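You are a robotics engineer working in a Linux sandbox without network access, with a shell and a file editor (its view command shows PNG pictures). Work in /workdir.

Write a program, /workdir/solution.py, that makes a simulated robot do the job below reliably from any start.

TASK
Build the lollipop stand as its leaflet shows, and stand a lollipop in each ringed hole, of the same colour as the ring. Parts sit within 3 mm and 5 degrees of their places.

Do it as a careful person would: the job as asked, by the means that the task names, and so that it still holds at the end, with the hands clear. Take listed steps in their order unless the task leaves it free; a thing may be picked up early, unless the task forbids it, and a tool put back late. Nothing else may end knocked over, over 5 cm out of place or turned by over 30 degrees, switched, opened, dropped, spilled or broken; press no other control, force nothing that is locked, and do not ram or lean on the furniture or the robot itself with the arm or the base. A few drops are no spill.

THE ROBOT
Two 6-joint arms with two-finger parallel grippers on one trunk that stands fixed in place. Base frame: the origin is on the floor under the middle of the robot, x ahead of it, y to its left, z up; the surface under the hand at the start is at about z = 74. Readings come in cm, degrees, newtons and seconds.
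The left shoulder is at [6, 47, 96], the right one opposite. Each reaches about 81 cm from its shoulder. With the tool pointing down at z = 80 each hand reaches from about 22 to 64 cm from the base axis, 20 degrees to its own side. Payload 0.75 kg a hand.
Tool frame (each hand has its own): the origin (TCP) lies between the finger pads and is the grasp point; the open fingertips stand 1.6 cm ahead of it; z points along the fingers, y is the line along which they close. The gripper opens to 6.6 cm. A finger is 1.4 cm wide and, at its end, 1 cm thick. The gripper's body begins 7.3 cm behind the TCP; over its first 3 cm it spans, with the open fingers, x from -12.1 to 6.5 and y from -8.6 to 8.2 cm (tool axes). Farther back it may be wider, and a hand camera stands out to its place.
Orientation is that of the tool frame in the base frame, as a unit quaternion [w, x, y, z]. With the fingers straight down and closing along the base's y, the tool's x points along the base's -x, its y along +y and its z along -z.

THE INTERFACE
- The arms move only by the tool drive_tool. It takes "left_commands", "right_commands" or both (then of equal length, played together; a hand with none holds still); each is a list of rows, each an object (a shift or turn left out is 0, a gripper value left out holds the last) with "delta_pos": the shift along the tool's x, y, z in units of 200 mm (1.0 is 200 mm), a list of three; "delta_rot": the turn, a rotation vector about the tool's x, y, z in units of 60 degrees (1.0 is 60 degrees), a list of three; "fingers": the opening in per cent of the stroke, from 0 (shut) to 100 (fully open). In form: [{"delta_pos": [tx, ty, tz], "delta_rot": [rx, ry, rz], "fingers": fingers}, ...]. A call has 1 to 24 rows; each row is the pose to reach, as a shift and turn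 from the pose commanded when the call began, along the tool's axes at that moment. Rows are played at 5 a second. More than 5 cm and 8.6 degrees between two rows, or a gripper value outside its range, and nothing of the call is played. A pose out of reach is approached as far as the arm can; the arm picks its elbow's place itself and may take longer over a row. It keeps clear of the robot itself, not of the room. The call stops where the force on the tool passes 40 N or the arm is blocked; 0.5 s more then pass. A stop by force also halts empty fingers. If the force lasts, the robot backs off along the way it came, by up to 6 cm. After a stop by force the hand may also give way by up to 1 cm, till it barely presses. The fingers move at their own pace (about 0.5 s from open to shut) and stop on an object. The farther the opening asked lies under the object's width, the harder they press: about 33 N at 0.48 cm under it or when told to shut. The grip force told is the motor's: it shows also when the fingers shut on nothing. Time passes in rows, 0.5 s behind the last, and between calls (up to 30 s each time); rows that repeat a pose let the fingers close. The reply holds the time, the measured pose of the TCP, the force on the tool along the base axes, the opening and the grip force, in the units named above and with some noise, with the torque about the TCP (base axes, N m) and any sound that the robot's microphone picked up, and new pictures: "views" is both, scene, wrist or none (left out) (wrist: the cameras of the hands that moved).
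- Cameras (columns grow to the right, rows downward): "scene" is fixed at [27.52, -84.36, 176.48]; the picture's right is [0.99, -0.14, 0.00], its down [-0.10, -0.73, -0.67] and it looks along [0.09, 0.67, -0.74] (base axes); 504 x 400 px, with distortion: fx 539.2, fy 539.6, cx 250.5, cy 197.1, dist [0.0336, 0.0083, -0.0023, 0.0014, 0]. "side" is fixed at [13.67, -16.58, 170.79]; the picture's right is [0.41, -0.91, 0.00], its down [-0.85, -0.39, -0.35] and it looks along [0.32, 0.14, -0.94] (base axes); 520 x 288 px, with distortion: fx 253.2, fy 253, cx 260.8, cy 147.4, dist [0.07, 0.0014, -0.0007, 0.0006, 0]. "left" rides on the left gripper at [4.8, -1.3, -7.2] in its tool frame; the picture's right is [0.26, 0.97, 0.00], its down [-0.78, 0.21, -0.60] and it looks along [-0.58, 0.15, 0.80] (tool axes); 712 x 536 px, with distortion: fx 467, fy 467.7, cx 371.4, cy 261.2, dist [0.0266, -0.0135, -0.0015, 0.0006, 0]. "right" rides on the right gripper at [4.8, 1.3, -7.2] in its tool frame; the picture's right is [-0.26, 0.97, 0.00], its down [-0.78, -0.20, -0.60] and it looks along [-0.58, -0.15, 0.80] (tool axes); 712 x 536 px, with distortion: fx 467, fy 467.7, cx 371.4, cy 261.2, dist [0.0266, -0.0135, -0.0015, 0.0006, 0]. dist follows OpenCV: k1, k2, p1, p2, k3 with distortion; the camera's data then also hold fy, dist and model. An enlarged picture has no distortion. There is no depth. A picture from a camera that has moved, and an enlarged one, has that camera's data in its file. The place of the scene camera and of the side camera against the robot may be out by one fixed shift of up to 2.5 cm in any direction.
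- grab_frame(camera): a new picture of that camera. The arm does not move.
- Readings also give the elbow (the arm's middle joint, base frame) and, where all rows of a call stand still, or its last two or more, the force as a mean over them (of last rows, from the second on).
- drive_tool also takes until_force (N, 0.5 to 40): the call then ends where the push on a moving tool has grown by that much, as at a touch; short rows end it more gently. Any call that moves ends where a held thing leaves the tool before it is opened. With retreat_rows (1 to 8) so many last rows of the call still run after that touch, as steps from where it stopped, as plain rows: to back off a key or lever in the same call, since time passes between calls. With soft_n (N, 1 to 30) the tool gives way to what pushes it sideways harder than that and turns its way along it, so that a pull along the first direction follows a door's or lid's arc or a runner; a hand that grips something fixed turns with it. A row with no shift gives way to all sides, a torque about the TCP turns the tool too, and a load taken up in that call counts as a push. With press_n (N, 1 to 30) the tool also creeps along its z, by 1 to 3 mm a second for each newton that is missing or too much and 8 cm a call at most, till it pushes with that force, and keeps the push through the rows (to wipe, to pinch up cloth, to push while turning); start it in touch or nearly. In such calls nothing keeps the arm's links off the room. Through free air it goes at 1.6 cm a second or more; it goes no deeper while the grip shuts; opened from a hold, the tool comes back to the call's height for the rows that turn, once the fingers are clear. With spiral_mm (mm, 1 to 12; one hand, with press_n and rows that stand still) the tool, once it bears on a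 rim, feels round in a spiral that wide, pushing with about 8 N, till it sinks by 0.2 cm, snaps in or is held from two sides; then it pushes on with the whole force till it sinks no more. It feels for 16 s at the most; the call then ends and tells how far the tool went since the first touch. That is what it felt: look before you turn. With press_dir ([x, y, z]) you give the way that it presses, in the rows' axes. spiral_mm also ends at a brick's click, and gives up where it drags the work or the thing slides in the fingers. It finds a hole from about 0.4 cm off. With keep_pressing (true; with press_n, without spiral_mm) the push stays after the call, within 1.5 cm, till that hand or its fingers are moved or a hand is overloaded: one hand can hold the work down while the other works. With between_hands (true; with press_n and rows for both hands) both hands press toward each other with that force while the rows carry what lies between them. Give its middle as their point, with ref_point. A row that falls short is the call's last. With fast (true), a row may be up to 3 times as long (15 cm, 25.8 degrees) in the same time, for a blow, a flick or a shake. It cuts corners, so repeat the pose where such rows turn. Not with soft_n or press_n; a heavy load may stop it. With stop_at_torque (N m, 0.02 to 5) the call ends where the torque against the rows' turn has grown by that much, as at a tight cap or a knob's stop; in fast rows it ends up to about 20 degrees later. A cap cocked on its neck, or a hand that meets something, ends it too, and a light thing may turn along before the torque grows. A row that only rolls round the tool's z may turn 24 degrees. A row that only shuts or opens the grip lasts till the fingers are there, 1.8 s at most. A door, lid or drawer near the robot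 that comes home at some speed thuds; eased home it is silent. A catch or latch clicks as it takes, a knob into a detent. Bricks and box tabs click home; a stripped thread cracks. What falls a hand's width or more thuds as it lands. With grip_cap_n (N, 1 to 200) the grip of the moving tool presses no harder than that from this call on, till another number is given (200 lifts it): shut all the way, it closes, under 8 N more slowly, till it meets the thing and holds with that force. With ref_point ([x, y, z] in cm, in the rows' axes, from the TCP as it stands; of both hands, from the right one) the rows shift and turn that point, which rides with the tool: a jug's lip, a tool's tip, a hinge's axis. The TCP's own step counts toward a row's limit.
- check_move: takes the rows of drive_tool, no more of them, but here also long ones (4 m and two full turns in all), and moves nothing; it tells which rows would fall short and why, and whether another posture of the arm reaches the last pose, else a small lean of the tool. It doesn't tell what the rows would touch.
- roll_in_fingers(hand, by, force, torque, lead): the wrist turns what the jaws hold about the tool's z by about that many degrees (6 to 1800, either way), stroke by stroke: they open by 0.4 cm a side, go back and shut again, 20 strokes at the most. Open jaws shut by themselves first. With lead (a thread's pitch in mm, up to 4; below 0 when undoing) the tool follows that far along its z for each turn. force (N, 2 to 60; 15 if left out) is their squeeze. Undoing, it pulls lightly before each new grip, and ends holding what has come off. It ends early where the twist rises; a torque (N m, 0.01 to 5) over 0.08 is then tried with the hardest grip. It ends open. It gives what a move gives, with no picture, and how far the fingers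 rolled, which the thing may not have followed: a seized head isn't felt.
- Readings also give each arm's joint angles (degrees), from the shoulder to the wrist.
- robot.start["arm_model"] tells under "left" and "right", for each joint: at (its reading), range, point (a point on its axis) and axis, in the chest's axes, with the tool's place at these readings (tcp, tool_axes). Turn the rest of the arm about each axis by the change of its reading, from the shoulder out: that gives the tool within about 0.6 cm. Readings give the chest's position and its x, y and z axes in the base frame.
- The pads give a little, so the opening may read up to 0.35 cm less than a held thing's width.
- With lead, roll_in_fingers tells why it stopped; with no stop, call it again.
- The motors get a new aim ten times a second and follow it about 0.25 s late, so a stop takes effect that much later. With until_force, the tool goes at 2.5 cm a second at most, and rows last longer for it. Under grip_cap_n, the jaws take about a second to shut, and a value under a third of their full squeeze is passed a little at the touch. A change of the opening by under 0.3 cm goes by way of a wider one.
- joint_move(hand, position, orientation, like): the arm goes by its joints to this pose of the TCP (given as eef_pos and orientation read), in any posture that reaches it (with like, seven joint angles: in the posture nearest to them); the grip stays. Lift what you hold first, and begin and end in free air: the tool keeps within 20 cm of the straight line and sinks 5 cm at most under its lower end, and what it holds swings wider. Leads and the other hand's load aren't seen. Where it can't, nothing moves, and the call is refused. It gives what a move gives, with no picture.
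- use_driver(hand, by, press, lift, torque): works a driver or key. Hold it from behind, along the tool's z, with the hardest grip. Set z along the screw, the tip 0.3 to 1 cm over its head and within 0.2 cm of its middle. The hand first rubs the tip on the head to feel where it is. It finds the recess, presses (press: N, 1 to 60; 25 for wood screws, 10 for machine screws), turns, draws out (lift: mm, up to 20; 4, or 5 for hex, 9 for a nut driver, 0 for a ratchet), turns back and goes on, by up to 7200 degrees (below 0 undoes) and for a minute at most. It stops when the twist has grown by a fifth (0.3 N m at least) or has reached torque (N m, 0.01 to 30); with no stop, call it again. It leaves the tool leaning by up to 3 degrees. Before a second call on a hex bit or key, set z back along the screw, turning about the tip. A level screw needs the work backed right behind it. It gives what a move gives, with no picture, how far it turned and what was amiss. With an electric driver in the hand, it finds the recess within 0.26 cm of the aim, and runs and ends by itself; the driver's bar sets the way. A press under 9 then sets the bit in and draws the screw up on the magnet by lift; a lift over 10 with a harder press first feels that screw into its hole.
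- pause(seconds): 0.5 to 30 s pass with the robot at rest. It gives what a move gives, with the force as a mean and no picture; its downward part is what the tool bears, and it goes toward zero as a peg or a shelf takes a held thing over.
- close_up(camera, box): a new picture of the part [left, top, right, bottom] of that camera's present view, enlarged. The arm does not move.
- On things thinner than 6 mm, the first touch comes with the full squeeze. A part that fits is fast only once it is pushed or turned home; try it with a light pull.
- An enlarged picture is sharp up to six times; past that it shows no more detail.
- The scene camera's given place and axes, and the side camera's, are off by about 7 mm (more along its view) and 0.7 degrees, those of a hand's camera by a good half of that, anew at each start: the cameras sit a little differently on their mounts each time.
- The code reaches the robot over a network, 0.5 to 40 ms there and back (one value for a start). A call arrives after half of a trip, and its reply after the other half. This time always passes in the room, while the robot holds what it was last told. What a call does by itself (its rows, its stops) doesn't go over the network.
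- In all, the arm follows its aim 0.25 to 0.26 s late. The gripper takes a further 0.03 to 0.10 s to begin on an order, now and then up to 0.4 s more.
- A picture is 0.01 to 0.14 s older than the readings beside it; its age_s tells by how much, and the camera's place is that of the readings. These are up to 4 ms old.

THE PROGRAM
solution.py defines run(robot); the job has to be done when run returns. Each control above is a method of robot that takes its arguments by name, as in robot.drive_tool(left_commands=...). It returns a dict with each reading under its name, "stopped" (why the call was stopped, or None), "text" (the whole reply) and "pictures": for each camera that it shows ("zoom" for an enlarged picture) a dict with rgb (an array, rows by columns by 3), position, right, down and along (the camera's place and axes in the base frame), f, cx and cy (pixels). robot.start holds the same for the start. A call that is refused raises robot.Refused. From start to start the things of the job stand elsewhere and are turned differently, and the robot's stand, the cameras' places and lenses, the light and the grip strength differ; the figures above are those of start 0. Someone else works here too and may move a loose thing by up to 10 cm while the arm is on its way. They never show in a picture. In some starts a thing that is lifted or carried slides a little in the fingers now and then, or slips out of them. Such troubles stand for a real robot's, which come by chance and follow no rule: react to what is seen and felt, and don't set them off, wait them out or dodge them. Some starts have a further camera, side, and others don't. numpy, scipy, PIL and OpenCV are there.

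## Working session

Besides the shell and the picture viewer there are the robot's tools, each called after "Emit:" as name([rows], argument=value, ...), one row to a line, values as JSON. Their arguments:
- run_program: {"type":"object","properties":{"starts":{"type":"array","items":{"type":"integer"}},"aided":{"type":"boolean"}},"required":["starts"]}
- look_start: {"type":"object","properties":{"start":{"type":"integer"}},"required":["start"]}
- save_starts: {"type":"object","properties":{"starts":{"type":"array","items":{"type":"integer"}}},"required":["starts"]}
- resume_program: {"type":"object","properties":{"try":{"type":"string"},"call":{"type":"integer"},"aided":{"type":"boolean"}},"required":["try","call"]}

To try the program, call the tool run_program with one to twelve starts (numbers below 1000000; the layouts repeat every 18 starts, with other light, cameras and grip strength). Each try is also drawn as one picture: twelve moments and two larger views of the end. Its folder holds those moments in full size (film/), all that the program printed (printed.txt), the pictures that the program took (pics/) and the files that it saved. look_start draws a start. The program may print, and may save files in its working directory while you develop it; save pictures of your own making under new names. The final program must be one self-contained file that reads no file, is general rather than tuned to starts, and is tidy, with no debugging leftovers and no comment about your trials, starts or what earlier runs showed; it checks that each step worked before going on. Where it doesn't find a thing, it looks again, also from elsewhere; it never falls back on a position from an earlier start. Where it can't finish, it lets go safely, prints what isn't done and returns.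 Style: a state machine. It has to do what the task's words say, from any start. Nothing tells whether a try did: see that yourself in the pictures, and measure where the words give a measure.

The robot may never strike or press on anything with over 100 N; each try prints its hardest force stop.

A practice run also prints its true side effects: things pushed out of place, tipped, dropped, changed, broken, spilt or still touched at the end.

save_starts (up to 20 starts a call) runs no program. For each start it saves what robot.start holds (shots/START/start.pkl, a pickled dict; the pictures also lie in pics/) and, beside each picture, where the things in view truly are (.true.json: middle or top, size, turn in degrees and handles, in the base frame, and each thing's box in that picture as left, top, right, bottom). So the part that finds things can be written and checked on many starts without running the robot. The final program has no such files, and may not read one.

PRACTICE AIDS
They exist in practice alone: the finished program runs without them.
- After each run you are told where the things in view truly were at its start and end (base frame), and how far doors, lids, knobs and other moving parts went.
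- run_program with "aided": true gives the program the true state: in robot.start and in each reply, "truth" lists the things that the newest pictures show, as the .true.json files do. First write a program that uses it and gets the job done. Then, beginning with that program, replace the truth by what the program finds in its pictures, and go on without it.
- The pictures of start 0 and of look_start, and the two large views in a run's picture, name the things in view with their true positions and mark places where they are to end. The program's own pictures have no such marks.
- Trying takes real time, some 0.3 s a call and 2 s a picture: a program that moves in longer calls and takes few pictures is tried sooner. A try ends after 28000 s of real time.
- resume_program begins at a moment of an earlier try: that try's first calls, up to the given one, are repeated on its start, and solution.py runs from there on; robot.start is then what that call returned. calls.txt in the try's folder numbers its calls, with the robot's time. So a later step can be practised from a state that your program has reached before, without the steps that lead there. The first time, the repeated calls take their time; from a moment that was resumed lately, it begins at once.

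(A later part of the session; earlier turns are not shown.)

```bash
cd /workdir; cat src/k_job.py
```

```text
# ---------------------------------------------------------------- the job

MOST_EFFORT, MOST_LOOKS, MOST_TRIES, MOST_LEAN = 60, 3, 4, 2.6
SLIDING = (0, 0, 1), (0.3, 0.3, 0)  # how far the stand may have turned and slid on the table
SURVEY = ((-13, 5), (-13, 18), (-12, 32), (1, 34), (12, 34), (22, 30), (11, 18), (12, 5))


def spread_out(postures, costs, count, taken):
    """Picks postures that are at ease and differ as much as they can, in a short order."""
    scale = np.array([25, 15, 20, 50, 25, 90])
    chosen = []
    for _ in range(count):
        distance = np.min([norm((postures - q) / scale) for q in [taken, *chosen]], 0)
        chosen.append(postures[np.argmax(distance - costs)])
    ordered = [taken]
    while chosen:
        ordered.append(chosen.pop(np.argmin([np.abs(q - ordered[-1]).max() for q in chosen])))
    return ordered[1:]


class Job:
    """The state machine: each state is a method that returns the next one, or raises a Setback."""

    def __init__(self, robot):
        self.arms = [Arm(robot, 'right'), Arm(robot, 'left')]
        self.arms[1].other, self.arms[0].other = self.arms
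        self.bench = Bench(self.arms)
        self.base = self.bench.base
        self.chance = np.random.default_rng(0)
        self.is_calibrated = False
        self.views, self.looks, self.leans = [], 0, []
        self.move, self.aim, self.postures, self.tries = None, None, [], 0

    def work(self, state):
        """Runs the states. It gives up after too many moves and setbacks without a further seat filled."""
        effort, most_filled = 0, 0
        while state and effort < MOST_EFFORT:
            try:
                state = state()
            except Setback as setback:
                print(f'Setback: {setback}.')
                state = self.recover
            effort += (state == self.choose) + 3 * (state == self.recover)
            if state == self.choose and self.bench.filled() > most_filled:
                effort, most_filled = 0, self.bench.filled()
        self.finish()

    # -- getting about and looking

    def obstacles(self, arm):
        """What the arm must keep clear of. Until the table is mapped, it counts as covered with tall things."""
        solids = [arm.other.solid()]
        if self.base.pose is None:
            return solids + [ROBOT_BODY, table_top(16), block(WORLD, (50, 120), (-100, 100), (0, TABLE + 30))]
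        if self.bench.table is None:
            solids += [block(self.base.pose, (14, 60), (-100, 100), (-3, 26)), table_top(14.5)]
        return solids + self.bench.solids()

    def park(self, arm):
        goal = arm.chain.joints(pose(tool_axes(0, 30, 0), (38, arm.side * 50, TABLE + 32)))
        goal[3:] = 0, 60, np.clip(arm.read[5], -120, 120)
        if np.abs(goal - arm.read)[:3].max() > 8:
            arm.travel(goal, self.obstacles(arm))

    def sight_postures(self, arm, target, distances, leans, rolls=(0, 180), steepest=50):
        poses = np.concatenate([arm.viewpoints(target, d, leans, rolls) for d in distances])
        slant = angle_between((poses @ arm.camera)[:, :3, 3] - target, UP)
        q, strain, room = arm.rate(poses, self.obstacles(arm) + [table_top(14.5)])
        good = (room > 2) & (slant < steepest)
        return q[good], strain[good], slant[good]

    def look_at(self, arm, target, slant=0, points=None):
        """A view of a target from about this far off the vertical, showing as many of the points as it can."""
        q, strain, slants = self.sight_postures(arm, target, (34, 40, 46), np.arange(-15, 76, 10))
        if not len(q):
            return None
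        costs = strain + np.abs(slants - slant) / 25 + np.abs(q - arm.read).max(1) / 120
        if points is not None:
            costs += 5 * (1 - arm.share_shown(arm.chain.tool(q), points, self.bench.things()))
        arm.travel(q[np.argmin(costs)], self.obstacles(arm), FULL_GAP, look=True)
        return arm.view()

    def look_around(self, arm):
        """Looks at each part of the table on the arm's side; each further round goes to other viewpoints."""
        for x, y in SURVEY:
            target = apply(self.base.pose, (x, arm.side * y, -Base.size[2]))
            around = target + [(0, 0, 0), (5, 0, 0), (-5, 0, 0), (0, 5, 0), (0, -5, 0)]
            if np.min(sum(view.shows(around, 45) for view in self.views)) < 3 + 2 * self.looks:
                aside = self.chance.uniform(-4, 4, 3) * [1, 1, 0] * bool(self.looks)
                self.views += filter(None, [self.look_at(arm, target + aside, 15 * self.looks)])

    def look_at_stand(self, arm):
        """Two views of the stand, from which its place is brought up to date."""
        bench, base = self.bench, self.base
        boards = [board for board in (base, bench.shelf) if not bench.is_loose(board)]
        points = np.vstack([board.landmarks() for board in boards])
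        targets = apply(base.pose, [(-2, -3, 7), (-2, 3, 7)])
        views = [view for target, slant in zip(targets, (45, 25)) if (view := self.look_at(arm, target, slant, points))]
        known, covariance = base.pose, doubt(0.01, 0.01) + doubt(*SLIDING)
        finds = (fit.pose for view in views if (fit := find_board(base, view, known[2, 3])))
        for guess in itertools.chain([known], finds):
            bench.move_stand(base, guess)
            fit = fit_outline(bench.bare_outline(base, base.pose), views, base.pose, covariance, (20, 12, 8, 4, 3))
            if base.is_seen(fit):
                bench.move_stand(base, fit.pose)
                return views
        bench.move_stand(base, known)
        raise Setback('the base is not where it was')

    def close_views(self):
        """Views of the part to be taken, from near its grip and with the tool turned as for the grip."""
        arm, part = self.move.arm, self.move.part
        shifts = np.stack(grid((0, -3, 3, 6), (0, -2.5, 2.5, -5, 5), (-APPROACH, -8, -11)), -1)
        poses = part.pose @ inv(self.move.held) @ pose(p=shifts)
        q, strain, room = arm.rate(poses, self.obstacles(arm), FULL_GAP)
        strays, sizes = pose(p=np.stack(grid((-0.8, 0.8), (-0.8, 0.8), [0]), -1)), np.zeros(len(poses))
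        for i in np.flatnonzero(room > 1):
            eye = (inv(part.pose) @ poses[i] @ arm.camera)[:3, 3]
            points = np.vstack([edge.points for edge in part.outline(eye)])
            shown = arm.pictures(poses[i] @ strays, apply(part.pose, points))
            flat = np.float32(points @ turn_onto(UP, unit(eye)))[shown.any(0), :2]
            sizes[i] = shown.mean() * math.sqrt(cv2.contourArea(cv2.convexHull(flat))) if len(flat) else 0
        if not sizes.any():
            arm.travel(arm.joints(poses[0]), self.obstacles(arm), self.move.hold.opening, look=True)
            yield arm.view()
            return
        merits = np.where(sizes > 0, sizes / sizes.max() - 0.02 * norm(shifts) - 0.1 * np.minimum(strain, 5), -np.inf)
        for _ in range(MOST_LOOKS):
            best = np.argmax(merits)
            arm.travel(q[best], self.obstacles(arm), FULL_GAP, look=True)
            yield arm.view()
            merits -= 0.5 * (norm(shifts - shifts[best]) < 4)

    # -- states: getting to know the table

    def find_base(self):
        def views():
            yield from (arm.view() for arm in self.arms)
            for x, y in ((45, 0), (45, -20), (45, 20), (32, 0), (58, 0)):
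                arm = self.arms[y > 0]
                self.park(arm.other)
                yield self.look_at(arm, np.array([x, y, TABLE]), self.chance.uniform(0, 30))
        for view in filter(None, views()):
            fit = find_board(self.base, view, TABLE + Base.size[2])
            if fit:
                self.base.pose = levelled(fit.pose)
                return self.calibrate_arms
        raise Setback('the base is not to be seen')

    def calibrate_arms(self):
        """Each camera views the base from many postures, which tells how far its arm's readings are out."""
        self.views, sightings = [], []
        for arm in self.arms:
            self.park(arm.other)
            middle = apply(self.base.pose, (-1.5, 0, 0))
            q, strain, _ = self.sight_postures(arm, middle, (24, 30), np.arange(-10, 71, 10), range(-135, 181, 45), 40)
            for goal in spread_out(q, 0.7 * strain, 8, arm.read) if len(q) else ():
                arm.travel(goal, self.obstacles(arm), look=True)
                view = arm.view()
                self.views.append(view)
                fit = find_board(self.base, view, self.base.pose[2, 3])
                if fit:
                    sightings.append((view, Fit(view.local(fit.pose), fit.information, fit.counts)))
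            if sum(view.arm == arm.name for view, _ in sightings) < 4:
                raise Setback(f'the {arm.name} camera has too few views of the base')
            self.base.pose, misfits = calibrate(self.arms, sightings, self.base.pose)
            dev_print(arm.name, misfits, arm.errors, self.base.pose[:3, 3], heading(self.base.pose[:3, 0]))
            if np.median(misfits) > 3:
                raise Setback(f'the views of the {arm.name} camera disagree')
            for view in self.views:
                viewer = self.arms[view.arm == 'left']
                view.at = viewer.chain.tool(view.joints) @ viewer.camera
            self.look_around(arm)
        self.is_calibrated = True
        return self.find_parts

    def survey(self):
        for arm in self.arms:
            self.park(arm.other)
            if not self.views:
                self.views = self.look_at_stand(arm)
                self.bench.check_seats(self.views)
            self.look_around(arm)
        return self.find_parts

    def find_parts(self):
        self.bench.find_parts(self.views)
        self.looks += 1
        if self.bench.missing() and self.looks < MOST_LOOKS:
            return self.survey
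        self.views, self.looks = [], 0
        return self.choose

    # -- states: moving one part

    def choose(self):
        self.move, self.postures, self.tries = None, [], 0
        if self.bench.filled() == len(self.bench.seats):
            return self.inspect
        move = self.bench.next_move()
        if not move < NO_MOVE:
            raise Setback('no part that is next in turn can be reached')
        self.move = move
        return self.approach

    def approach(self):
        """Takes a close look at the part and brings the open fingers before it."""
        move = self.move
        arm, part, hinge = move.arm, move.part, pose(p=move.part.pose[:3, 3])
        self.park(arm.other)
        covariance = doubt((0.7, 0.7, 8), (0.4, 0.4, 0.1), inv(part.pose) @ hinge)
        fits = (part.refit([view], part.pose, covariance, hinge) for view in self.close_views())
        fit = next(filter(part.is_located, fits), None)
        if fit:
            part.pose, tool = fit.pose, fit.pose @ inv(move.held)
            if not np.isfinite(arm.access(tool[None], self.bench.solids(), move.hold.opening, -0.15)[0]):
                return self.choose
            arm.travel(arm.joints(tool @ shift(z=-APPROACH)), self.obstacles(arm), move.hold.opening, look=True)
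            last = fit_outline(part.outline, [arm.view()], part.pose, doubt(1, 0.15), (12, 8, 5, 4))
            if last.matched() > 0.4 * fit.share() * last.seen() - 6:
                return getattr(self, move.action)
        if self.bench.is_loose(part):
            part.pose = None
        raise Setback(f'the {part.name} is not where it was')

    def close_in(self):
        arm, tool = self.move.arm, self.move.part.pose @ inv(self.move.held)
        for _ in range(3):
            if not arm.arrive(tool, -2.5 * tool[:3, 2]) or norm(arm.tool[:3, 3] - tool[:3, 3]) < 0.2:
                break
        dev_print('     miss', arm.tool[:3, 3] - tool[:3, 3], 'F', DEV['last'][arm.name + '_wrist_force'])
        return tool

    def nudge(self):
        """Rolls a lollipop away from what it lies against."""
        arm, part, sweep = self.move.arm, self.move.part, self.move.sweep
        tool = self.close_in()
        arm.glide(shift(z=max(arm.tool[2, 3] - tool[2, 3], 0)) @ tool @ shift(y=sweep))
        dev_print('     swept', inv(tool)[:3] @ arm.tool[:, 3], 'F', DEV['last'][arm.name + '_wrist_force'])
        part.pose = part.rolled(tool[:3, 1] * (sweep - math.copysign(0.5, sweep)))
        part.sink(self.bench.things(part))
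        arm.slide(shift(z=LIFT) @ arm.tool)
        return self.choose

    def straighten(self):
        """Pushes the sign from its lean until its tab lies along one side of the slot, where friction holds it."""
        move = self.move
        arm, tool = move.arm, move.part.pose @ inv(move.held)
        arm.slide(tool)
        for share in (0.2, 1):
            arm.arrive(tool @ shift(y=share * move.sweep), -0.7 * move.sweep * tool[:3, 1])
            dev_print('     miss', (inv(tool @ shift(y=share * move.sweep)) @ arm.tool)[:3, 3], move.sweep)
        move.part.pose = move.goal
        arm.slide(tool)
        arm.slide(tool @ shift(z=-APPROACH))
        return self.choose

    def grasp(self):
        move = self.move
        arm, part = move.arm, move.part
        self.close_in()
        arm.set_gap(0)
        dev_print('     gap', arm.gap)
        if not move.hold.is_filled(arm.gap):
            raise Setback(f'the fingers missed the {part.name}')
        part.pose = None
        self.carry_as(part.settled(move.held, move.hold))
        arm.slide(shift(z=LIFT) @ arm.tool, look=bool(move.seat))
        self.check_grip()
        if move.seat:
            self.measure_held(arm.view(), (2, 4, 2), (0.3, 0.1, 0.3))
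        return self.carry

    def check_grip(self):
        if not self.move.hold.is_filled(self.move.arm.gap):
            raise Setback(f'the {self.move.part.name} has slipped out of the fingers')

    def carry_as(self, held):
        spheres = self.move.part.spheres()
        self.move.held = self.aim = held
        self.move.arm.load = np.column_stack([apply(held, spheres[:, :3]), spheres[:, 3]])

    def fit_held(self, views, turn, slide):
        """Finds the held part in the tool frame; it may have turned and slid between the fingers by about so much."""
        arm, part, held = self.move.arm, self.move.part, self.move.held
        views = [view.in_frame(arm.tool) for view in views]
        self.check_grip()
        fit = part.refit(views, held, doubt(turn, slide, inv(held) @ shift(z=PAD)), pose(rx(-90), PAD * UP))
        if fit.matched() < 0.25 * fit.seen() - 3:
            raise Setback(f'the {part.name} is not in the hand as it was')
        return fit

    def measure_held(self, view, turn, slide):
        fit = self.fit_held([view], turn, slide)
        self.carry_as(fit.pose)
        return fit

    def carry(self):
        move = self.move
        arm, tool = move.arm, shift(z=2.5 + move.part.depth * bool(move.seat)) @ move.goal @ inv(move.held)
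        if move.seat and isinstance(move.part, Lollipop):
            tool = shift(z=-1) @ tool @ shift(z=-2)
        arm.travel(arm.joints(tool), self.obstacles(arm))
        self.check_grip()
        return self.line_up if move.seat else self.lay_down

    def lay_down(self):
        move = self.move
        move.arm.arrive(shift(z=0.1) @ move.goal @ inv(move.held), 2 * UP)
        self.check_grip()
        self.bench.within_reach.add(move.part)
        return self.release

    def line_up(self):
        """Measures where the part and its seat are, and holds it over the seat."""
        move = self.move
        self.tries += 1
        if self.tries > MOST_TRIES:
            raise Setback(f'the {move.part.name} does not go into its seat')
        if isinstance(move.part, Lollipop):
            self.sight_tip()
        else:
            move.arm.arrive(shift(z=move.part.depth + 1.0) @ move.goal @ inv(move.held), 1.5 * UP, look=True)
            self.measure_held(move.arm.view(), (1, 4, 1), (0.3, 0.05, 0.3))
            self.postures = self.postures or self.lookouts()
            self.aim = self.fit_held(self.watch(2), 2, 0.3).pose
        for _ in range(5):
            move.arm.arrive(shift(z=move.part.depth + 0.6) @ move.goal @ inv(self.aim), 1.5 * UP)
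            dev_note(self, 'hover')
            if norm(self.offsets()[:, :2]).max() < 0.12:
                break
        return self.insert

    def sight_tip(self):
        """Measures a lollipop and its hole by the hand's own camera, with the tip showing against the ring."""
        move = self.move
        arm, part = move.arm, move.part

        def from_hole(tool):
            eye, mouth = (tool @ arm.camera)[:3, 3], move.seat.entries()[0]
            ray = apply(tool @ move.held, -part.length * UP) - eye
            return eye + ray * (mouth[2] - eye[2]) / ray[2] - mouth

        for _ in range(4):
            tool = shift(z=part.depth + 1.5) @ move.goal @ inv(move.held)
            beside = 0.9 * unit(tool[:3, 1] * [1, 1, 0]) * np.sign(arm.camera[1, 3])
            arm.arrive(pose(p=beside - from_hole(tool)) @ tool, 1.5 * UP, look=True)
            view = arm.view()
            fit = self.measure_held(view, (2, 4, 2), (0.3, 0.05, 0.3))
            self.anchor(view, True)
            dev_print('     tip at', from_hole(arm.tool), 'beside', beside, 'pitch %.1f' % pitch(-move.held[:3, 2]), move.held[:3, 3])
            is_tip_seen = part.is_located(fit) and fit.matched('tip') >= 3 and fit.share('tip') > 0.6
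            if is_tip_seen and norm(from_hole(arm.tool) - beside) < 0.3:
                return
        raise Setback(f'the tip of the {part.name} is not to be seen')

    def lookouts(self):
        """Two postures from which the free hand's camera sees the seat and the held part from different sides."""
        move = self.move
        arm, watcher, board = move.arm, move.arm.other, move.seat.board
        mouths = move.seat.entries()
        target = mouths.mean(0) + UP
        poses = np.concatenate([watcher.viewpoints(target, d, np.arange(-30, 91, 10), range(-135, 181, 45))
                                for d in (21, 27, 34)])
        eyes = (poses @ watcher.camera)[:, :3, 3]
        slant = angle_between(eyes - target, UP)
        poses, eyes, slant = (values[(slant > 25) & (slant < 72)] for values in (poses, eyes, slant))
        tool = move.goal @ inv(move.held)
        sweep = [arm.solid(arm.joints(T)) for T in (tool, tool @ shift(z=-APPROACH))]
        q, strain, room = watcher.rate(poses, self.obstacles(watcher) + sweep)
        good = room > 3
        q, poses, eyes, costs = q[good], poses[good], eyes[good], strain[good] + ((slant[good] - 52) / 25) ** 2
        if not len(q):
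            raise Setback(f'the {watcher.name} camera has no view of the seat')
        blockers = [Cloud(*arm.spheres(arm.read, load=NO_LOAD)), *self.bench.things(board)]
        outline = apply(arm.tool, arm.load[:, :3])
        outline = outline[norm(outline - arm.tool[:3, 3]) > 2.5]
        held = move.part.solids(arm.tool @ move.held)
        sights = (mouths + 0.5 * UP, blockers, 3), (board.landmarks(), blockers + held, 5), (outline, blockers, 3)
        for points, solids, weight in sights:
            costs += weight * (1 - watcher.share_shown(poses, points, solids))
        costs += (norm(eyes - target) / 30) ** 2
        apart = angle_between((eyes - target)[:, None], eyes - target)
        pairs = costs[:, None] + costs + (np.maximum(45 - apart, 0) / 15) ** 2 + cdist(q, q, 'chebyshev') / 200
        return list(q[list(np.unravel_index(np.argmin(pairs), pairs.shape))])

    def watch(self, count):
        """Takes views from so many of the lookouts, the nearest first, and yields each at once."""
        watcher = self.move.arm.other
        for i, q in enumerate(sorted(self.postures, key=lambda q: np.abs(q - watcher.read).max())[:count]):
            if np.abs(q - watcher.read).max() > 4:
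                watcher.travel(q, self.obstacles(watcher), FULL_GAP, look=True)
            yield self.anchor(watcher.view(), i == 0)

    def anchor(self, view, may_have_slid):
        """Sets a view right by the seat's board, after bringing the stand's place up to date if it may have slid."""
        board = self.move.seat.board
        covariance = doubt(0.15, 0.08) + may_have_slid * doubt(*SLIDING)
        outline = self.bench.bare_outline(board, board.pose)
        fit = fit_outline(outline, [view], board.pose, covariance, (24, 14, 8, 4, 3), 1.2)
        if fit.matched(*board.rings) < 18:
            raise Setback(f'the {board.name} is not where it was')
        if may_have_slid:
            self.move.goal = self.bench.move_stand(board, fit.pose) @ self.move.goal
        view.at = board.pose @ inv(fit.pose) @ view.at
        return view

    def offsets(self):
        return self.move.seat.offsets(self.move.arm.tool @ self.aim, self.move.goal)

    def insert(self):
        """Lowers the part into its seat, with a light push and a wiggle where it catches."""
        move = self.move
        arm, part, tool, mouth = move.arm, move.part, move.goal @ inv(self.aim), move.seat.entries().mean(0)
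        arm.arrive(shift(z=part.depth - 0.4) @ tool, 1.5 * UP, learn=0)
        dev_note(self, 'entry')
        arm.bear(shift(z=part.depth / 3 + part.drop) @ tool, np.zeros((2, 3)), mouth)
        dev_note(self, 'half')
        for down, sideways in part.pushes:
            wiggle = rz(np.arange(0, 720 * bool(sideways), 60))[:, :, 0] * sideways
            arm.bear(shift(z=part.drop) @ tool, np.vstack([wiggle, np.zeros((2, 3))]) - down * UP, mouth)
            dev_note(self, f'push {down}')
            if self.offsets()[:, 2].max() < 0.1 + 2 * part.drop:
                break
        arm.bear(arm.tool, np.zeros((2, 3)), mouth)
        if self.offsets()[:, 2].max() < 0.8 and self.is_seen_in():
            return self.release
        arm.slide(shift(z=part.depth + 1.5 - self.offsets()[:, 2].min()) @ arm.tool)
        return self.line_up

    def is_seen_in(self):
        """Whether the free hand's camera, if it watches, shows the held part down in its seat."""
        move, views = self.move, list(self.watch(1))
        fit = self.bench.sight(move.seat, move.part, move.arm.tool @ self.aim, views)
        return not views or self.bench.is_home(move.seat, move.part, fit, 0.8)

    def release(self):
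        move = self.move
        arm = move.arm
        move.part.pose, arm.load = move.goal, NO_LOAD
        arm.set_gap(move.hold.release)
        arm.slide(arm.tool @ shift(z=-APPROACH), look=bool(move.seat))
        return self.check if move.seat else self.choose

    def check(self):
        move = self.move
        move.seat.part, views = move.part, [move.arm.view()]
        views += self.watch(1)
        with contextlib.suppress(Setback):
            self.anchor(views[0], False)
        fit = self.bench.sight(move.seat, move.part, move.part.pose, views)
        if not self.bench.is_home(move.seat, move.part, fit):
            raise Setback(f'the {move.part.name} is not in its seat')
        return self.choose

    # -- states: putting things right, and ending

    def recover(self):
        """Gets the hands clear after a setback. A part that is still held is carried on; else all is found anew."""
        move = self.move
        if not self.is_calibrated:
            return self.find_base
        if move and len(move.arm.load) and move.hold.is_filled(move.arm.gap):
            self.back_off(move.arm, shift(z=3) @ move.arm.tool)
            return self.regain
        if move:
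            self.move, move.arm.load = None, NO_LOAD
            self.bench.failures.append(move)
            move.arm.set_gap(move.hold.opening)
            self.back_off(move.arm, move.arm.tool @ shift(z=-3))
        self.views = []
        return self.survey

    def back_off(self, arm, tool):
        if np.isfinite(arm.strain(arm.chain.joints(tool))) and tool[2, 3] < TABLE + 30:
            arm.slide(tool)

    def regain(self):
        """Finds the stand and the held part anew. After too many tries the part is laid down, to be taken afresh."""
        move, bench = self.move, self.bench
        self.tries += 1
        if self.tries <= MOST_TRIES:
            self.look_at_stand(move.arm.other)
            self.measure_held(move.arm.view(), (2, 8, 2), (0.6, 0.05, 0.6))
        self.park(move.arm.other)
        take, onward = Take(move.arm, move.part, move.hold, move.held[None], np.zeros(1)), NO_MOVE
        is_usable = self.tries <= MOST_TRIES and np.isfinite(move.part.grip_cost(take.helds)[0])
        if move.seat and (is_usable or move.part.resting is None):
            onward, self.tries = bench.setting(take, move.seat, bench.solids()), self.tries % MOST_TRIES
        if not onward < NO_MOVE and move.part.resting is not None:
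            bench.failures.append(move)
            onward = bench.laying(take, *bench.spots(move.part))
        if not onward < NO_MOVE:
            onward = bench.letting_go(move)
        if not onward < NO_MOVE:
            raise Setback(f'there is no place for the {move.part.name}')
        self.move, self.aim, self.postures = onward, onward.held, []
        return self.carry

    def inspect(self):
        self.views = []
        for arm in self.arms:
            self.park(arm.other)
            self.views += self.look_at_stand(arm)
        self.bench.check_seats(self.views)
        if self.bench.filled() < len(self.bench.seats):
            return self.survey
        self.leans.append(self.bench.lean(self.views))
        dev_print('     lean', self.leans)
        if abs(self.leans[-1]) < min(MOST_LEAN, 1.9 + 0.15 * len(self.leans)) or len(self.leans) > 2 * MOST_TRIES:
            return None
        move = self.bench.straightening(self.leans[-1] + 0.3 * np.sum(np.sign(self.leans)))
        self.move = move if move < NO_MOVE else None
        return self.move and self.approach

    def finish(self):
        """Lets go of what is still held, takes the hands clear and tells what is not done."""
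        for arm in self.arms:
            with contextlib.suppress(Setback):
                if len(arm.load):
                    move = self.bench.letting_go(self.move)
                    if move < NO_MOVE:
                        arm.travel(arm.joints(move.goal @ inv(move.held)), self.obstacles(arm))
                    arm.load = NO_LOAD
                if self.move and self.move.arm is arm:
                    arm.set_gap(min(arm.gap + 1.1, FULL_GAP))
                    self.back_off(arm, arm.tool @ shift(z=-APPROACH))
                self.park(arm)
        empty = [seat.name for seat in self.bench.seats if seat.part is None]
        print('Not in place: ' + ', '.join(empty) + '.' if empty else 'The stand is built and filled.')
        if self.leans and abs(self.leans[-1]) >= MOST_LEAN:
            print(f'The sign still leans by {abs(self.leans[-1]):.0f} degrees.')


def run(robot):
    job = Job(robot)
    job.work(job.find_base)
```

```bash
cd /workdir; cat src/h_plan.py
```

```text
# ---------------------------------------------------------------- planning

WORLD = np.eye(4)
ROBOT_BODY = block(WORLD, (-30, 18), (-60, 60), (0, 83.5))
DETOUR, NUDGE = 5.0, 4.0  # the costs of laying a part down on the way, and of rolling it aside


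def table_top(height):
    return block(WORLD, (10, 120), (-100, 100), (0, TABLE + height))


@dataclass(eq=False)
class Seat:
    """A place on a board, the points where the part goes in, the parts that may go there, and the one that is there."""
    name: str
    board: Board
    place: np.ndarray
    mouths: list
    takers: list
    part: Part = None

    def entries(self):
        return apply(self.board.pose, self.mouths)

    def offsets(self, at, home):
        """How far a part is from its home, at each point where it goes in."""
        return apply(at @ inv(home), self.entries()) - self.entries()


@dataclass
class Take:
    """The ways in which an arm can take a part by a hold: the part's poses in the tool, and their costs."""
    arm: Arm
    part: Part
    hold: Hold
    helds: np.ndarray
    costs: np.ndarray

    def only(self, rows):
        return Take(self.arm, self.part, self.hold, self.helds[rows], self.costs[rows])


@dataclass(order=True)
class Move:
    """An arm takes a part, held at a pose in its tool, to a goal: into a seat or, without one, onto the table.

    Instead it may nudge the part, by sweeping the open fingers along their closing line, or straighten it.
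    """
    cost: float
    arm: Arm = field(default=None, compare=False)
    part: Part = field(default=None, compare=False)
    hold: Hold = field(default=None, compare=False)
    held: np.ndarray = field(default=None, compare=False)
    goal: np.ndarray = field(default=None, compare=False)
    seat: Seat = field(default=None, compare=False)
    action: str = field(default='grasp', compare=False)
    sweep: float = field(default=0.0, compare=False)


NO_MOVE = Move(np.inf)


def is_above_table(tools, gap):
    spheres = hand_spheres(gap)
    return np.min(apply(tools, spheres[:, :3])[..., 2] - spheres[:, 3], -1) > TABLE - 0.3


class Bench:
    """What is known of the things on the table, and the choice of the next move."""

    def __init__(self, arms):
        self.arms = arms
        self.base, self.shelf, self.sign = base, shelf, sign = Base('base'), Shelf('shelf'), Sign('sign')
        self.posts = [Post('post'), Post('post')]
        lollipops = {colour: Lollipop(colour) for colour in (*shelf.rings, *base.rings, 'brown')}
        self.lollipops = list(lollipops.values())
        self.parts = [base, shelf, sign, *self.posts, *self.lollipops]
        pins = [(*xy, 2 * Post.half + Post.pin) for xy in base.holes]
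        slot = [(shelf.slot[0], y, 0) for y in (-Sign.half_tab, Sign.half_tab)]
        self.steps = [
            [Seat('post', base, shift(*xy, Post.half), [(*xy, 0)], self.posts) for xy in base.holes],
            [Seat('shelf', base, shift(base.holes[0][0], 0, 2 * Post.half + shelf.size[2]), pins, [shelf])],
            [Seat('sign', shelf, shift(*shelf.slot, Sign.tab - Sign.depth), slot, [sign])],
            *([Seat(lollipops[colour].name, board, shift(*xy, Lollipop.length - Lollipop.depth), [(*xy, 0)],
                    [lollipops[colour]]) for colour, xy in board.rings.items()] for board in (shelf, base))]
        self.seats = [seat for step in self.steps for seat in step]
        self.table, self.clutter, self.marked = None, [], None
        self.within_reach, self.failures = set(), []

    def is_loose(self, part):
        return part is not self.base and all(seat.part is not part for seat in self.seats)

    def is_at_hand(self, part):
        return part.pose is not None and self.is_loose(part)

    def filled(self):
        return sum(seat.part is not None for seat in self.seats)

    def missing(self):
        return [part for part in self.parts if part.pose is None]

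    def home(self, seat):
        """Where a seat's part is to be, also while the shelf is not yet up."""
        if self.is_loose(seat.board):
            return self.home(self.steps[1][0]) @ seat.place
        return seat.board.pose @ seat.place

    def move_stand(self, board, seen):
        """Shifts the base and all that is built on it over the table, so that a board comes to where it was seen."""
        turn = rz(heading(seen[:3, 0]) - heading(board.pose[:3, 0]))
        change = pose(turn, (seen[:3, 3] - turn @ board.pose[:3, 3]) * [1, 1, 0])
        for part in self.parts:
            if not self.is_loose(part):
                part.pose = change @ part.pose
        return change

    def find_parts(self, views):
        """Maps the table and finds all that is loose on it, but for a part that is known to be half in its seat."""
        self.table, self.clutter, self.within_reach = TableMap(self.base.pose, views), [], set()
        for part in self.parts:
            if self.is_loose(part) and not self.is_at_a_seat(part):
                part.pose = None

        def is_free(point):
            return clearance(point[None], 0, [*self.things(), self.table.leaflet]) > 0.3
        for part in self.missing():
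            if part is self.shelf:
                fits = filter(None, (find_board(part, view, TABLE + part.size[2]) for view in views))
                part.pose = max(fits, key=Fit.matched, default=NOT_FOUND).pose
            elif part is self.sign:
                part.pose = find_sign(part, self.table).pose
            else:
                part.pose = (find_post if part in self.posts else find_lollipop)(part, self.table, is_free).pose
        self.clutter, self.marked = self.table.clutter(self.things())
        for lollipop in filter(self.is_at_hand, self.lollipops):
            lollipop.sink(self.things(lollipop))

    def bare_outline(self, part, at):
        """A part's outline at a pose, without what the other things hide of it."""
        solids = self.things(part)

        def outline(eye):
            edges = part.outline(eye)
            points = apply(at, np.vstack([edge.points for edge in edges]))
            hidden = ~is_in_sight(apply(at, [eye]), points, solids)[0]
            return list(map(Edge.without, edges, np.split(hidden, np.cumsum([len(edge.points) for edge in edges]))))
        return outline

    def sight(self, seat, part, at, views):
        """Fits a part that is thought to be in a seat, at about this pose."""
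        mouth, outline = inv(at) @ pose(p=seat.entries().mean(0)), self.bare_outline(part, at)
        leans = pose(rx([0, 3.5, -3.5, 0, 0]) @ ry([0, 0, 0, 3.5, -3.5]))
        fits = (fit_outline(outline, views, at, doubt(2.5, (0.1, 0.1, 0.5), mouth), (22, 14, 9, 6, 4), start=start)
                for start in at @ mouth @ leans @ inv(mouth))
        return max(fits, key=Fit.matched)

    def is_home(self, seat, part, fit, most_rise=0.4):
        """Whether a fit shows the part upright and all the way down in its seat."""
        home = self.home(seat) @ part.turns
        home = home[np.argmin(norm(rotvec((inv(home) @ fit.pose)[:, :3, :3])))]
        offsets, tilt = seat.offsets(fit.pose, home), angle_between(fit.pose[:3, 2], home[:3, 2])
        dev_print('     home?', seat.name, offsets.ravel(), tilt)
        return part.is_seen(fit) and tilt < 8 and norm(offsets[:, :2]).max() < 0.8 and offsets[:, 2].max() < most_rise

    def check_seats(self, views):
        """Checks the filled seats that are in view and bear nothing else; those not in order count as empty again."""
        filled = [seat for seat in self.seats if seat.part]
        bearing = self.posts * (not self.is_loose(self.shelf)) + [seat.board for seat in filled]
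        for seat in filled:
            part = seat.part
            if part not in bearing:
                part.pose = self.home(seat)
                fit = self.sight(seat, part, part.pose, views)
                if fit.seen() >= part.telling and not self.is_home(seat, part, fit):
                    part.pose, seat.part = fit.pose if part.is_seen(fit) else None, None

    def lean(self, views):
        """By how many degrees the sign leans backward in its slot."""
        seat = self.steps[2][0]
        fit = self.sight(seat, self.sign, self.home(seat), views)
        return 90 - angle_between(fit.pose[:3, 2], self.shelf.pose[:3, 0])

    def is_at_a_seat(self, part):
        return part.pose is not None and any(norm(part.pose[:3, 3] - self.home(seat)[:3, 3]) < 2
                                             for seat in self.seats if part in seat.takers)

    def solids(self, *without, filled=()):
        return [ROBOT_BODY, table_top(-0.4), *self.things(*without, filled=filled)]

    def things(self, *without, filled=()):
        """All that is on the table, but for some parts, and as if some more seats were filled."""
        coming = [seat for seat in filled if seat.part is None]
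        gone = [*without, *(part for seat in coming for part in seat.takers if self.is_loose(part))]
        solids = [s for part in self.parts if part.pose is not None and part not in gone for s in part.solids()]
        return self.clutter + solids + [s for seat in coming for s in seat.takers[0].solids(self.home(seat))]

    def takes(self, part, at, hold, solids, for_seat=False):
        """How each arm can take a part at a pose by a hold."""
        helds = part.grips(at, hold)
        lean = angle_between(helds[:, 2, :3] @ at[:3, :3].T, -UP)
        costs = hold.cost + (part.grip_cost(helds) if for_seat else (lean / 40) ** 2)
        near = [solid for solid in solids if solid.distance(at[None, :3, 3])[0] < 12]
        tools, tips, body = at @ inv(helds), hand_spheres(hold.opening)[:12], part.spheres()
        settled = apply(tools @ part.settled(helds, hold), body[:, :3])
        least = min(clearance(apply(at, body[:, :3]), body[:, 3], near), 0) - 0.3
        usable = (np.isfinite(costs) & (clearance(apply(tools, tips[:, :3]), tips[:, 3], near) > 0.1)
                  & (clearance(settled, body[:, 3], near) > least))
        for arm in self.arms:
            take = Take(arm, part, hold, helds[usable], costs[usable])
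            take.costs += self.mishaps(take) + arm.access(tools[usable], solids + part.solids(at), hold.opening)
            if np.isfinite(take.costs).any():
                yield take.only(np.isfinite(take.costs))

    def mishaps(self, take):
        """An extra cost for the grips that are like one that has failed."""
        return sum(1.5 * (norm(to_twist(inv(failed.held) @ take.helds) / [8, 8, 8, 1, 1, 1]) < 1.5)
                   for failed in self.failures if failed.part is take.part and failed.arm is take.arm and len(take.helds))

    def taking_cost(self, part, at, holds, solids):
        return min((take.costs.min() for hold in holds for take in self.takes(part, at, hold, solids)), default=np.inf)

    def setting(self, take, seat, solids):
        """The best of these ways to hold a part, for bringing it into its seat."""
        order = np.argsort(take.costs)
        kinds = np.round(np.column_stack([12 * take.helds[order, :3, 2], take.helds[order, :3, 3]]))
        if isinstance(take.part, Rod):
            take = take.only(order[np.unique(kinds, axis=0, return_index=True)[1]])
        goals = self.home(seat) @ take.part.turns
        costs = take.costs[:, None] + np.zeros(len(goals))
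        cost, (i, j) = take.arm.cheapest(shift(z=take.part.drop) @ goals @ inv(take.helds)[:, None], costs,
                                         solids + take.part.solids(goals[0]), take.hold.release)
        return Move(cost, take.arm, take.part, take.hold, take.helds[i], goals[j], seat)

    def laying(self, take, spots, spot_costs):
        """The best of these ways to hold a part, for laying it down on one of the spots."""
        part, helds = take.part, take.part.settled(take.helds, take.hold)
        tools = shift(z=TABLE) @ part.resting @ part.turns @ inv(helds)[:, None]
        tilts = np.abs(tools[..., 2, 1]) + (tools[..., 2, 2] > -0.3)
        pairs = np.arange(len(tools)), np.argmin(tilts, 1)
        rows = np.flatnonzero((tilts[pairs] < 0.1) & is_above_table(tools[pairs], take.hold.release))
        rows = rows[np.argsort(take.costs[rows])[:60]]
        if not len(rows) or not len(spots):
            return NO_MOVE
        goals = spots[:, None] @ part.turns[pairs[1][rows]]
        cost, (i, j) = take.arm.cheapest(goals @ inv(helds[rows]), spot_costs[:, None] + take.costs[rows],
                                         self.solids(part), take.hold.release)
        return Move(cost + DETOUR, take.arm, part, take.hold, take.helds[rows[j]], goals[i, j])

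    def letting_go(self, move):
        """The move that brings a held part, turned as it is, just above a bare place on the table."""
        arm, part = move.arm, move.part
        centres, radii = arm.spheres(arm.read)
        points = self.table.points[6:-6:4, 6:-6:4].reshape(-1, 3)
        points = points[clearance(points[:, None], 0, self.things(part) + [self.marked]) > 5]
        tools = pose(arm.tool[:3, :3], points + (arm.tool[2, 3] - np.min(centres[:, 2] - radii)) * UP)
        cost, (i,) = arm.cheapest(tools, norm(points - arm.tool[:3, 3]) / 40, self.solids(part), move.hold.release)
        return Move(cost, arm, part, move.hold, move.held, tools[i] @ move.held)

    def spots(self, part):
        """Poses in which a part could lie on bare table, and what the lack of room around each costs."""
        points = self.table.points[6:-6:5, 6:-6:5].reshape(-1, 1, 3)
        spots = (pose(rz(np.arange(0, 360, 20)), points) @ part.resting).reshape(-1, 4, 4)
        spheres = part.spheres()
        centres = apply(spots, spheres[:, :3])
        room = clearance(centres, spheres[:, 3], self.things(part) + [self.marked])
        good = (room > 1.5) & self.table.covers(centres, 2).all(1)
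        away = norm(spots[good, :2, 3] - self.base.pose[:2, 3]) / 40
        return spots[good], np.clip(4 - room[good], 0, 4) ** 2 / 8 + away ** 2

    def onward(self, part, seat, spots, solids):
        """For each spot, the cost of taking a part from there into its seat."""
        rest, hold = shift(z=TABLE) @ part.resting, part.holds[0]
        helds = part.grips(rest, hold)
        costs = np.where(is_above_table(rest @ inv(helds), hold.opening), part.grip_cost(helds), np.inf)
        best = np.full(len(spots), np.inf)
        for arm in self.arms:
            take = Take(arm, part, hold, helds, costs)
            for move in sorted(self.setting(take.only([i]), seat, solids) for i in np.argsort(costs)[:12])[:3]:
                if move < NO_MOVE:
                    best = np.minimum(best, move.cost + arm.access(spots @ inv(move.held), solids, hold.opening))
        return best

    def direct(self, part, seat):
        """The best move of a part straight into its seat."""
        solids = self.solids(part)
        return min((self.setting(take, seat, solids) for hold in part.holds if hold.for_seat
                    for take in self.takes(part, part.pose, hold, solids, True)), default=NO_MOVE)

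    def staged(self, part, seat, filled=()):
        """The best move that lays a part where it can be taken well for its seat, once some more seats are filled."""
        best = NO_MOVE
        if part.resting is not None:
            spots, costs = self.spots(part)
            costs += self.onward(part, seat, spots, self.solids(part, filled=filled))
            spots, costs = spots[np.isfinite(costs)], costs[np.isfinite(costs)]
            for hold in part.holds:
                if len(spots) and DETOUR + costs.min() + hold.cost + 1 < best.cost:
                    takes = self.takes(part, part.pose, hold, self.solids(part))
                    best = min([best, *(self.laying(take, spots, costs) for take in takes)])
        return best

    def nudge(self, lollipop):
        """The best sweep of the open fingertips across a lollipop's head that rolls it to where it can be taken."""
        hold, head, solids, body = lollipop.straddle, lollipop.pose[:3, 3], self.solids(lollipop), lollipop.spheres()
        lean, flip, height = grid(np.arange(-42, 43, 6), (1, -1), (0.3, 0.9))
        least = min(clearance(apply(lollipop.pose, body[:, :3]), body[:, 3], solids), 0.3) - 0.2
        moves = []
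        for azimuth, sweep in itertools.product(range(0, 360, 15), (1.5, 2.3, 3.5)):
            way = rz(azimuth)[:, 0]
            goal = lollipop.rolled((sweep - 0.5) * way)
            if clearance(apply(goal, body[:, :3]), body[:, 3], solids) > least:
                R = tool_axes(azimuth - 90 * flip, lean, 180)
                lift = height + np.abs(R[:, 2]) @ (0.7, 0, 0.5)
                tools = pose(R, head + lift[:, None] * UP - 1.1 * R[:, :, 2])
                for arm in self.arms:
                    costs = (arm.access(tools, solids + lollipop.solids(), hold.opening) + height + sweep / 4
                             + arm.access(pose(p=sweep * way) @ tools, solids, hold.opening) + (lean / 40) ** 2)
                    tool = tools[np.argmin(costs)]
                    moves.append(Move(costs.min() / 2, arm, lollipop, hold, inv(tool) @ lollipop.pose, goal,
                                      action='nudge', sweep=sweep * (way @ tool[:3, 1])))
        for move in moves:
            move.cost += 3 * max(2 - clearance(move.goal[None, :3, 3], lollipop.radius, self.things(lollipop)), 0)
        moves = [move for move in sorted(moves)[:12] if move < NO_MOVE]
        for move in moves:
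            move.cost += NUDGE + min(self.taking_cost(lollipop, move.goal, lollipop.holds[:4], solids), 15)
        return min(moves, default=NO_MOVE)

    def straightening(self, lean):
        """The best sweep of one finger that pushes the top of the leaning sign a little past upright."""
        sign, hold, home = self.sign, self.sign.straddle, self.home(self.steps[2][0])
        pivot, sweep = shift(z=Sign.depth / 2 - Sign.tab), -2.0 * np.sign(lean)
        sign.pose = home @ pivot @ pose(ry(lean)) @ inv(pivot)
        start = home @ shift(x=np.sign(sweep) * ((hold.opening - hold.width) / 2 + 0.18) - sweep)
        moves = []
        for take in self.takes(sign, start, hold, self.solids(sign), True):
            held = take.helds[np.argmin(take.costs)]
            moves.append(Move(take.costs.min(), take.arm, sign, hold, held @ inv(start) @ sign.pose, home,
                              action='straighten', sweep=sweep * held[1, 0]))
        return min(moves, default=NO_MOVE)

    def best(self, part, seat):
        move = self.direct(part, seat)
        return move if move.cost < DETOUR else min(move, self.staged(part, seat))

    def clearing(self, stand):
        """A move that lays out a lollipop which would be hard to take once the stand is up, if there is one."""
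        stuck = []
        for seat in self.seats:
            part = seat.takers[0]
            if part in self.lollipops and self.is_at_hand(part) and part not in self.within_reach:
                solids = self.solids(part, filled=stand)
                if not self.is_behind(part) and self.taking_cost(part, part.pose, part.holds[:1], solids) < 1.5:
                    self.within_reach.add(part)
                    continue
                move = self.staged(part, seat, stand)
                if move < NO_MOVE:
                    return move
                stuck.append(part)
        return min(map(self.nudge, stuck), default=NO_MOVE)

    def next_move(self):
        """The next move in the leaflet's order."""
        empty = [seat for seat in self.seats if seat.part is None]
        stand = [seat for seat in empty if seat.takers[0] not in self.lollipops]
        step = next(step for step in self.steps if empty[0] in step)

        def moves():
            if stand:
                yield self.clearing(stand)
            for seat in filter(empty.__contains__, step):
                yield min((self.best(part, seat) for part in seat.takers if self.is_at_hand(part)), default=NO_MOVE)
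            yield from (self.nudge(part) for seat in step for part in seat.takers
                        if part in self.lollipops and self.is_at_hand(part))
        return next((move for move in moves() if move < NO_MOVE), NO_MOVE)

    def is_behind(self, part):
        x, y, _ = apply(inv(self.base.pose), part.pose[:3, 3])
        return x > 0 and abs(y) < Base.size[1] / 2 + 5
```

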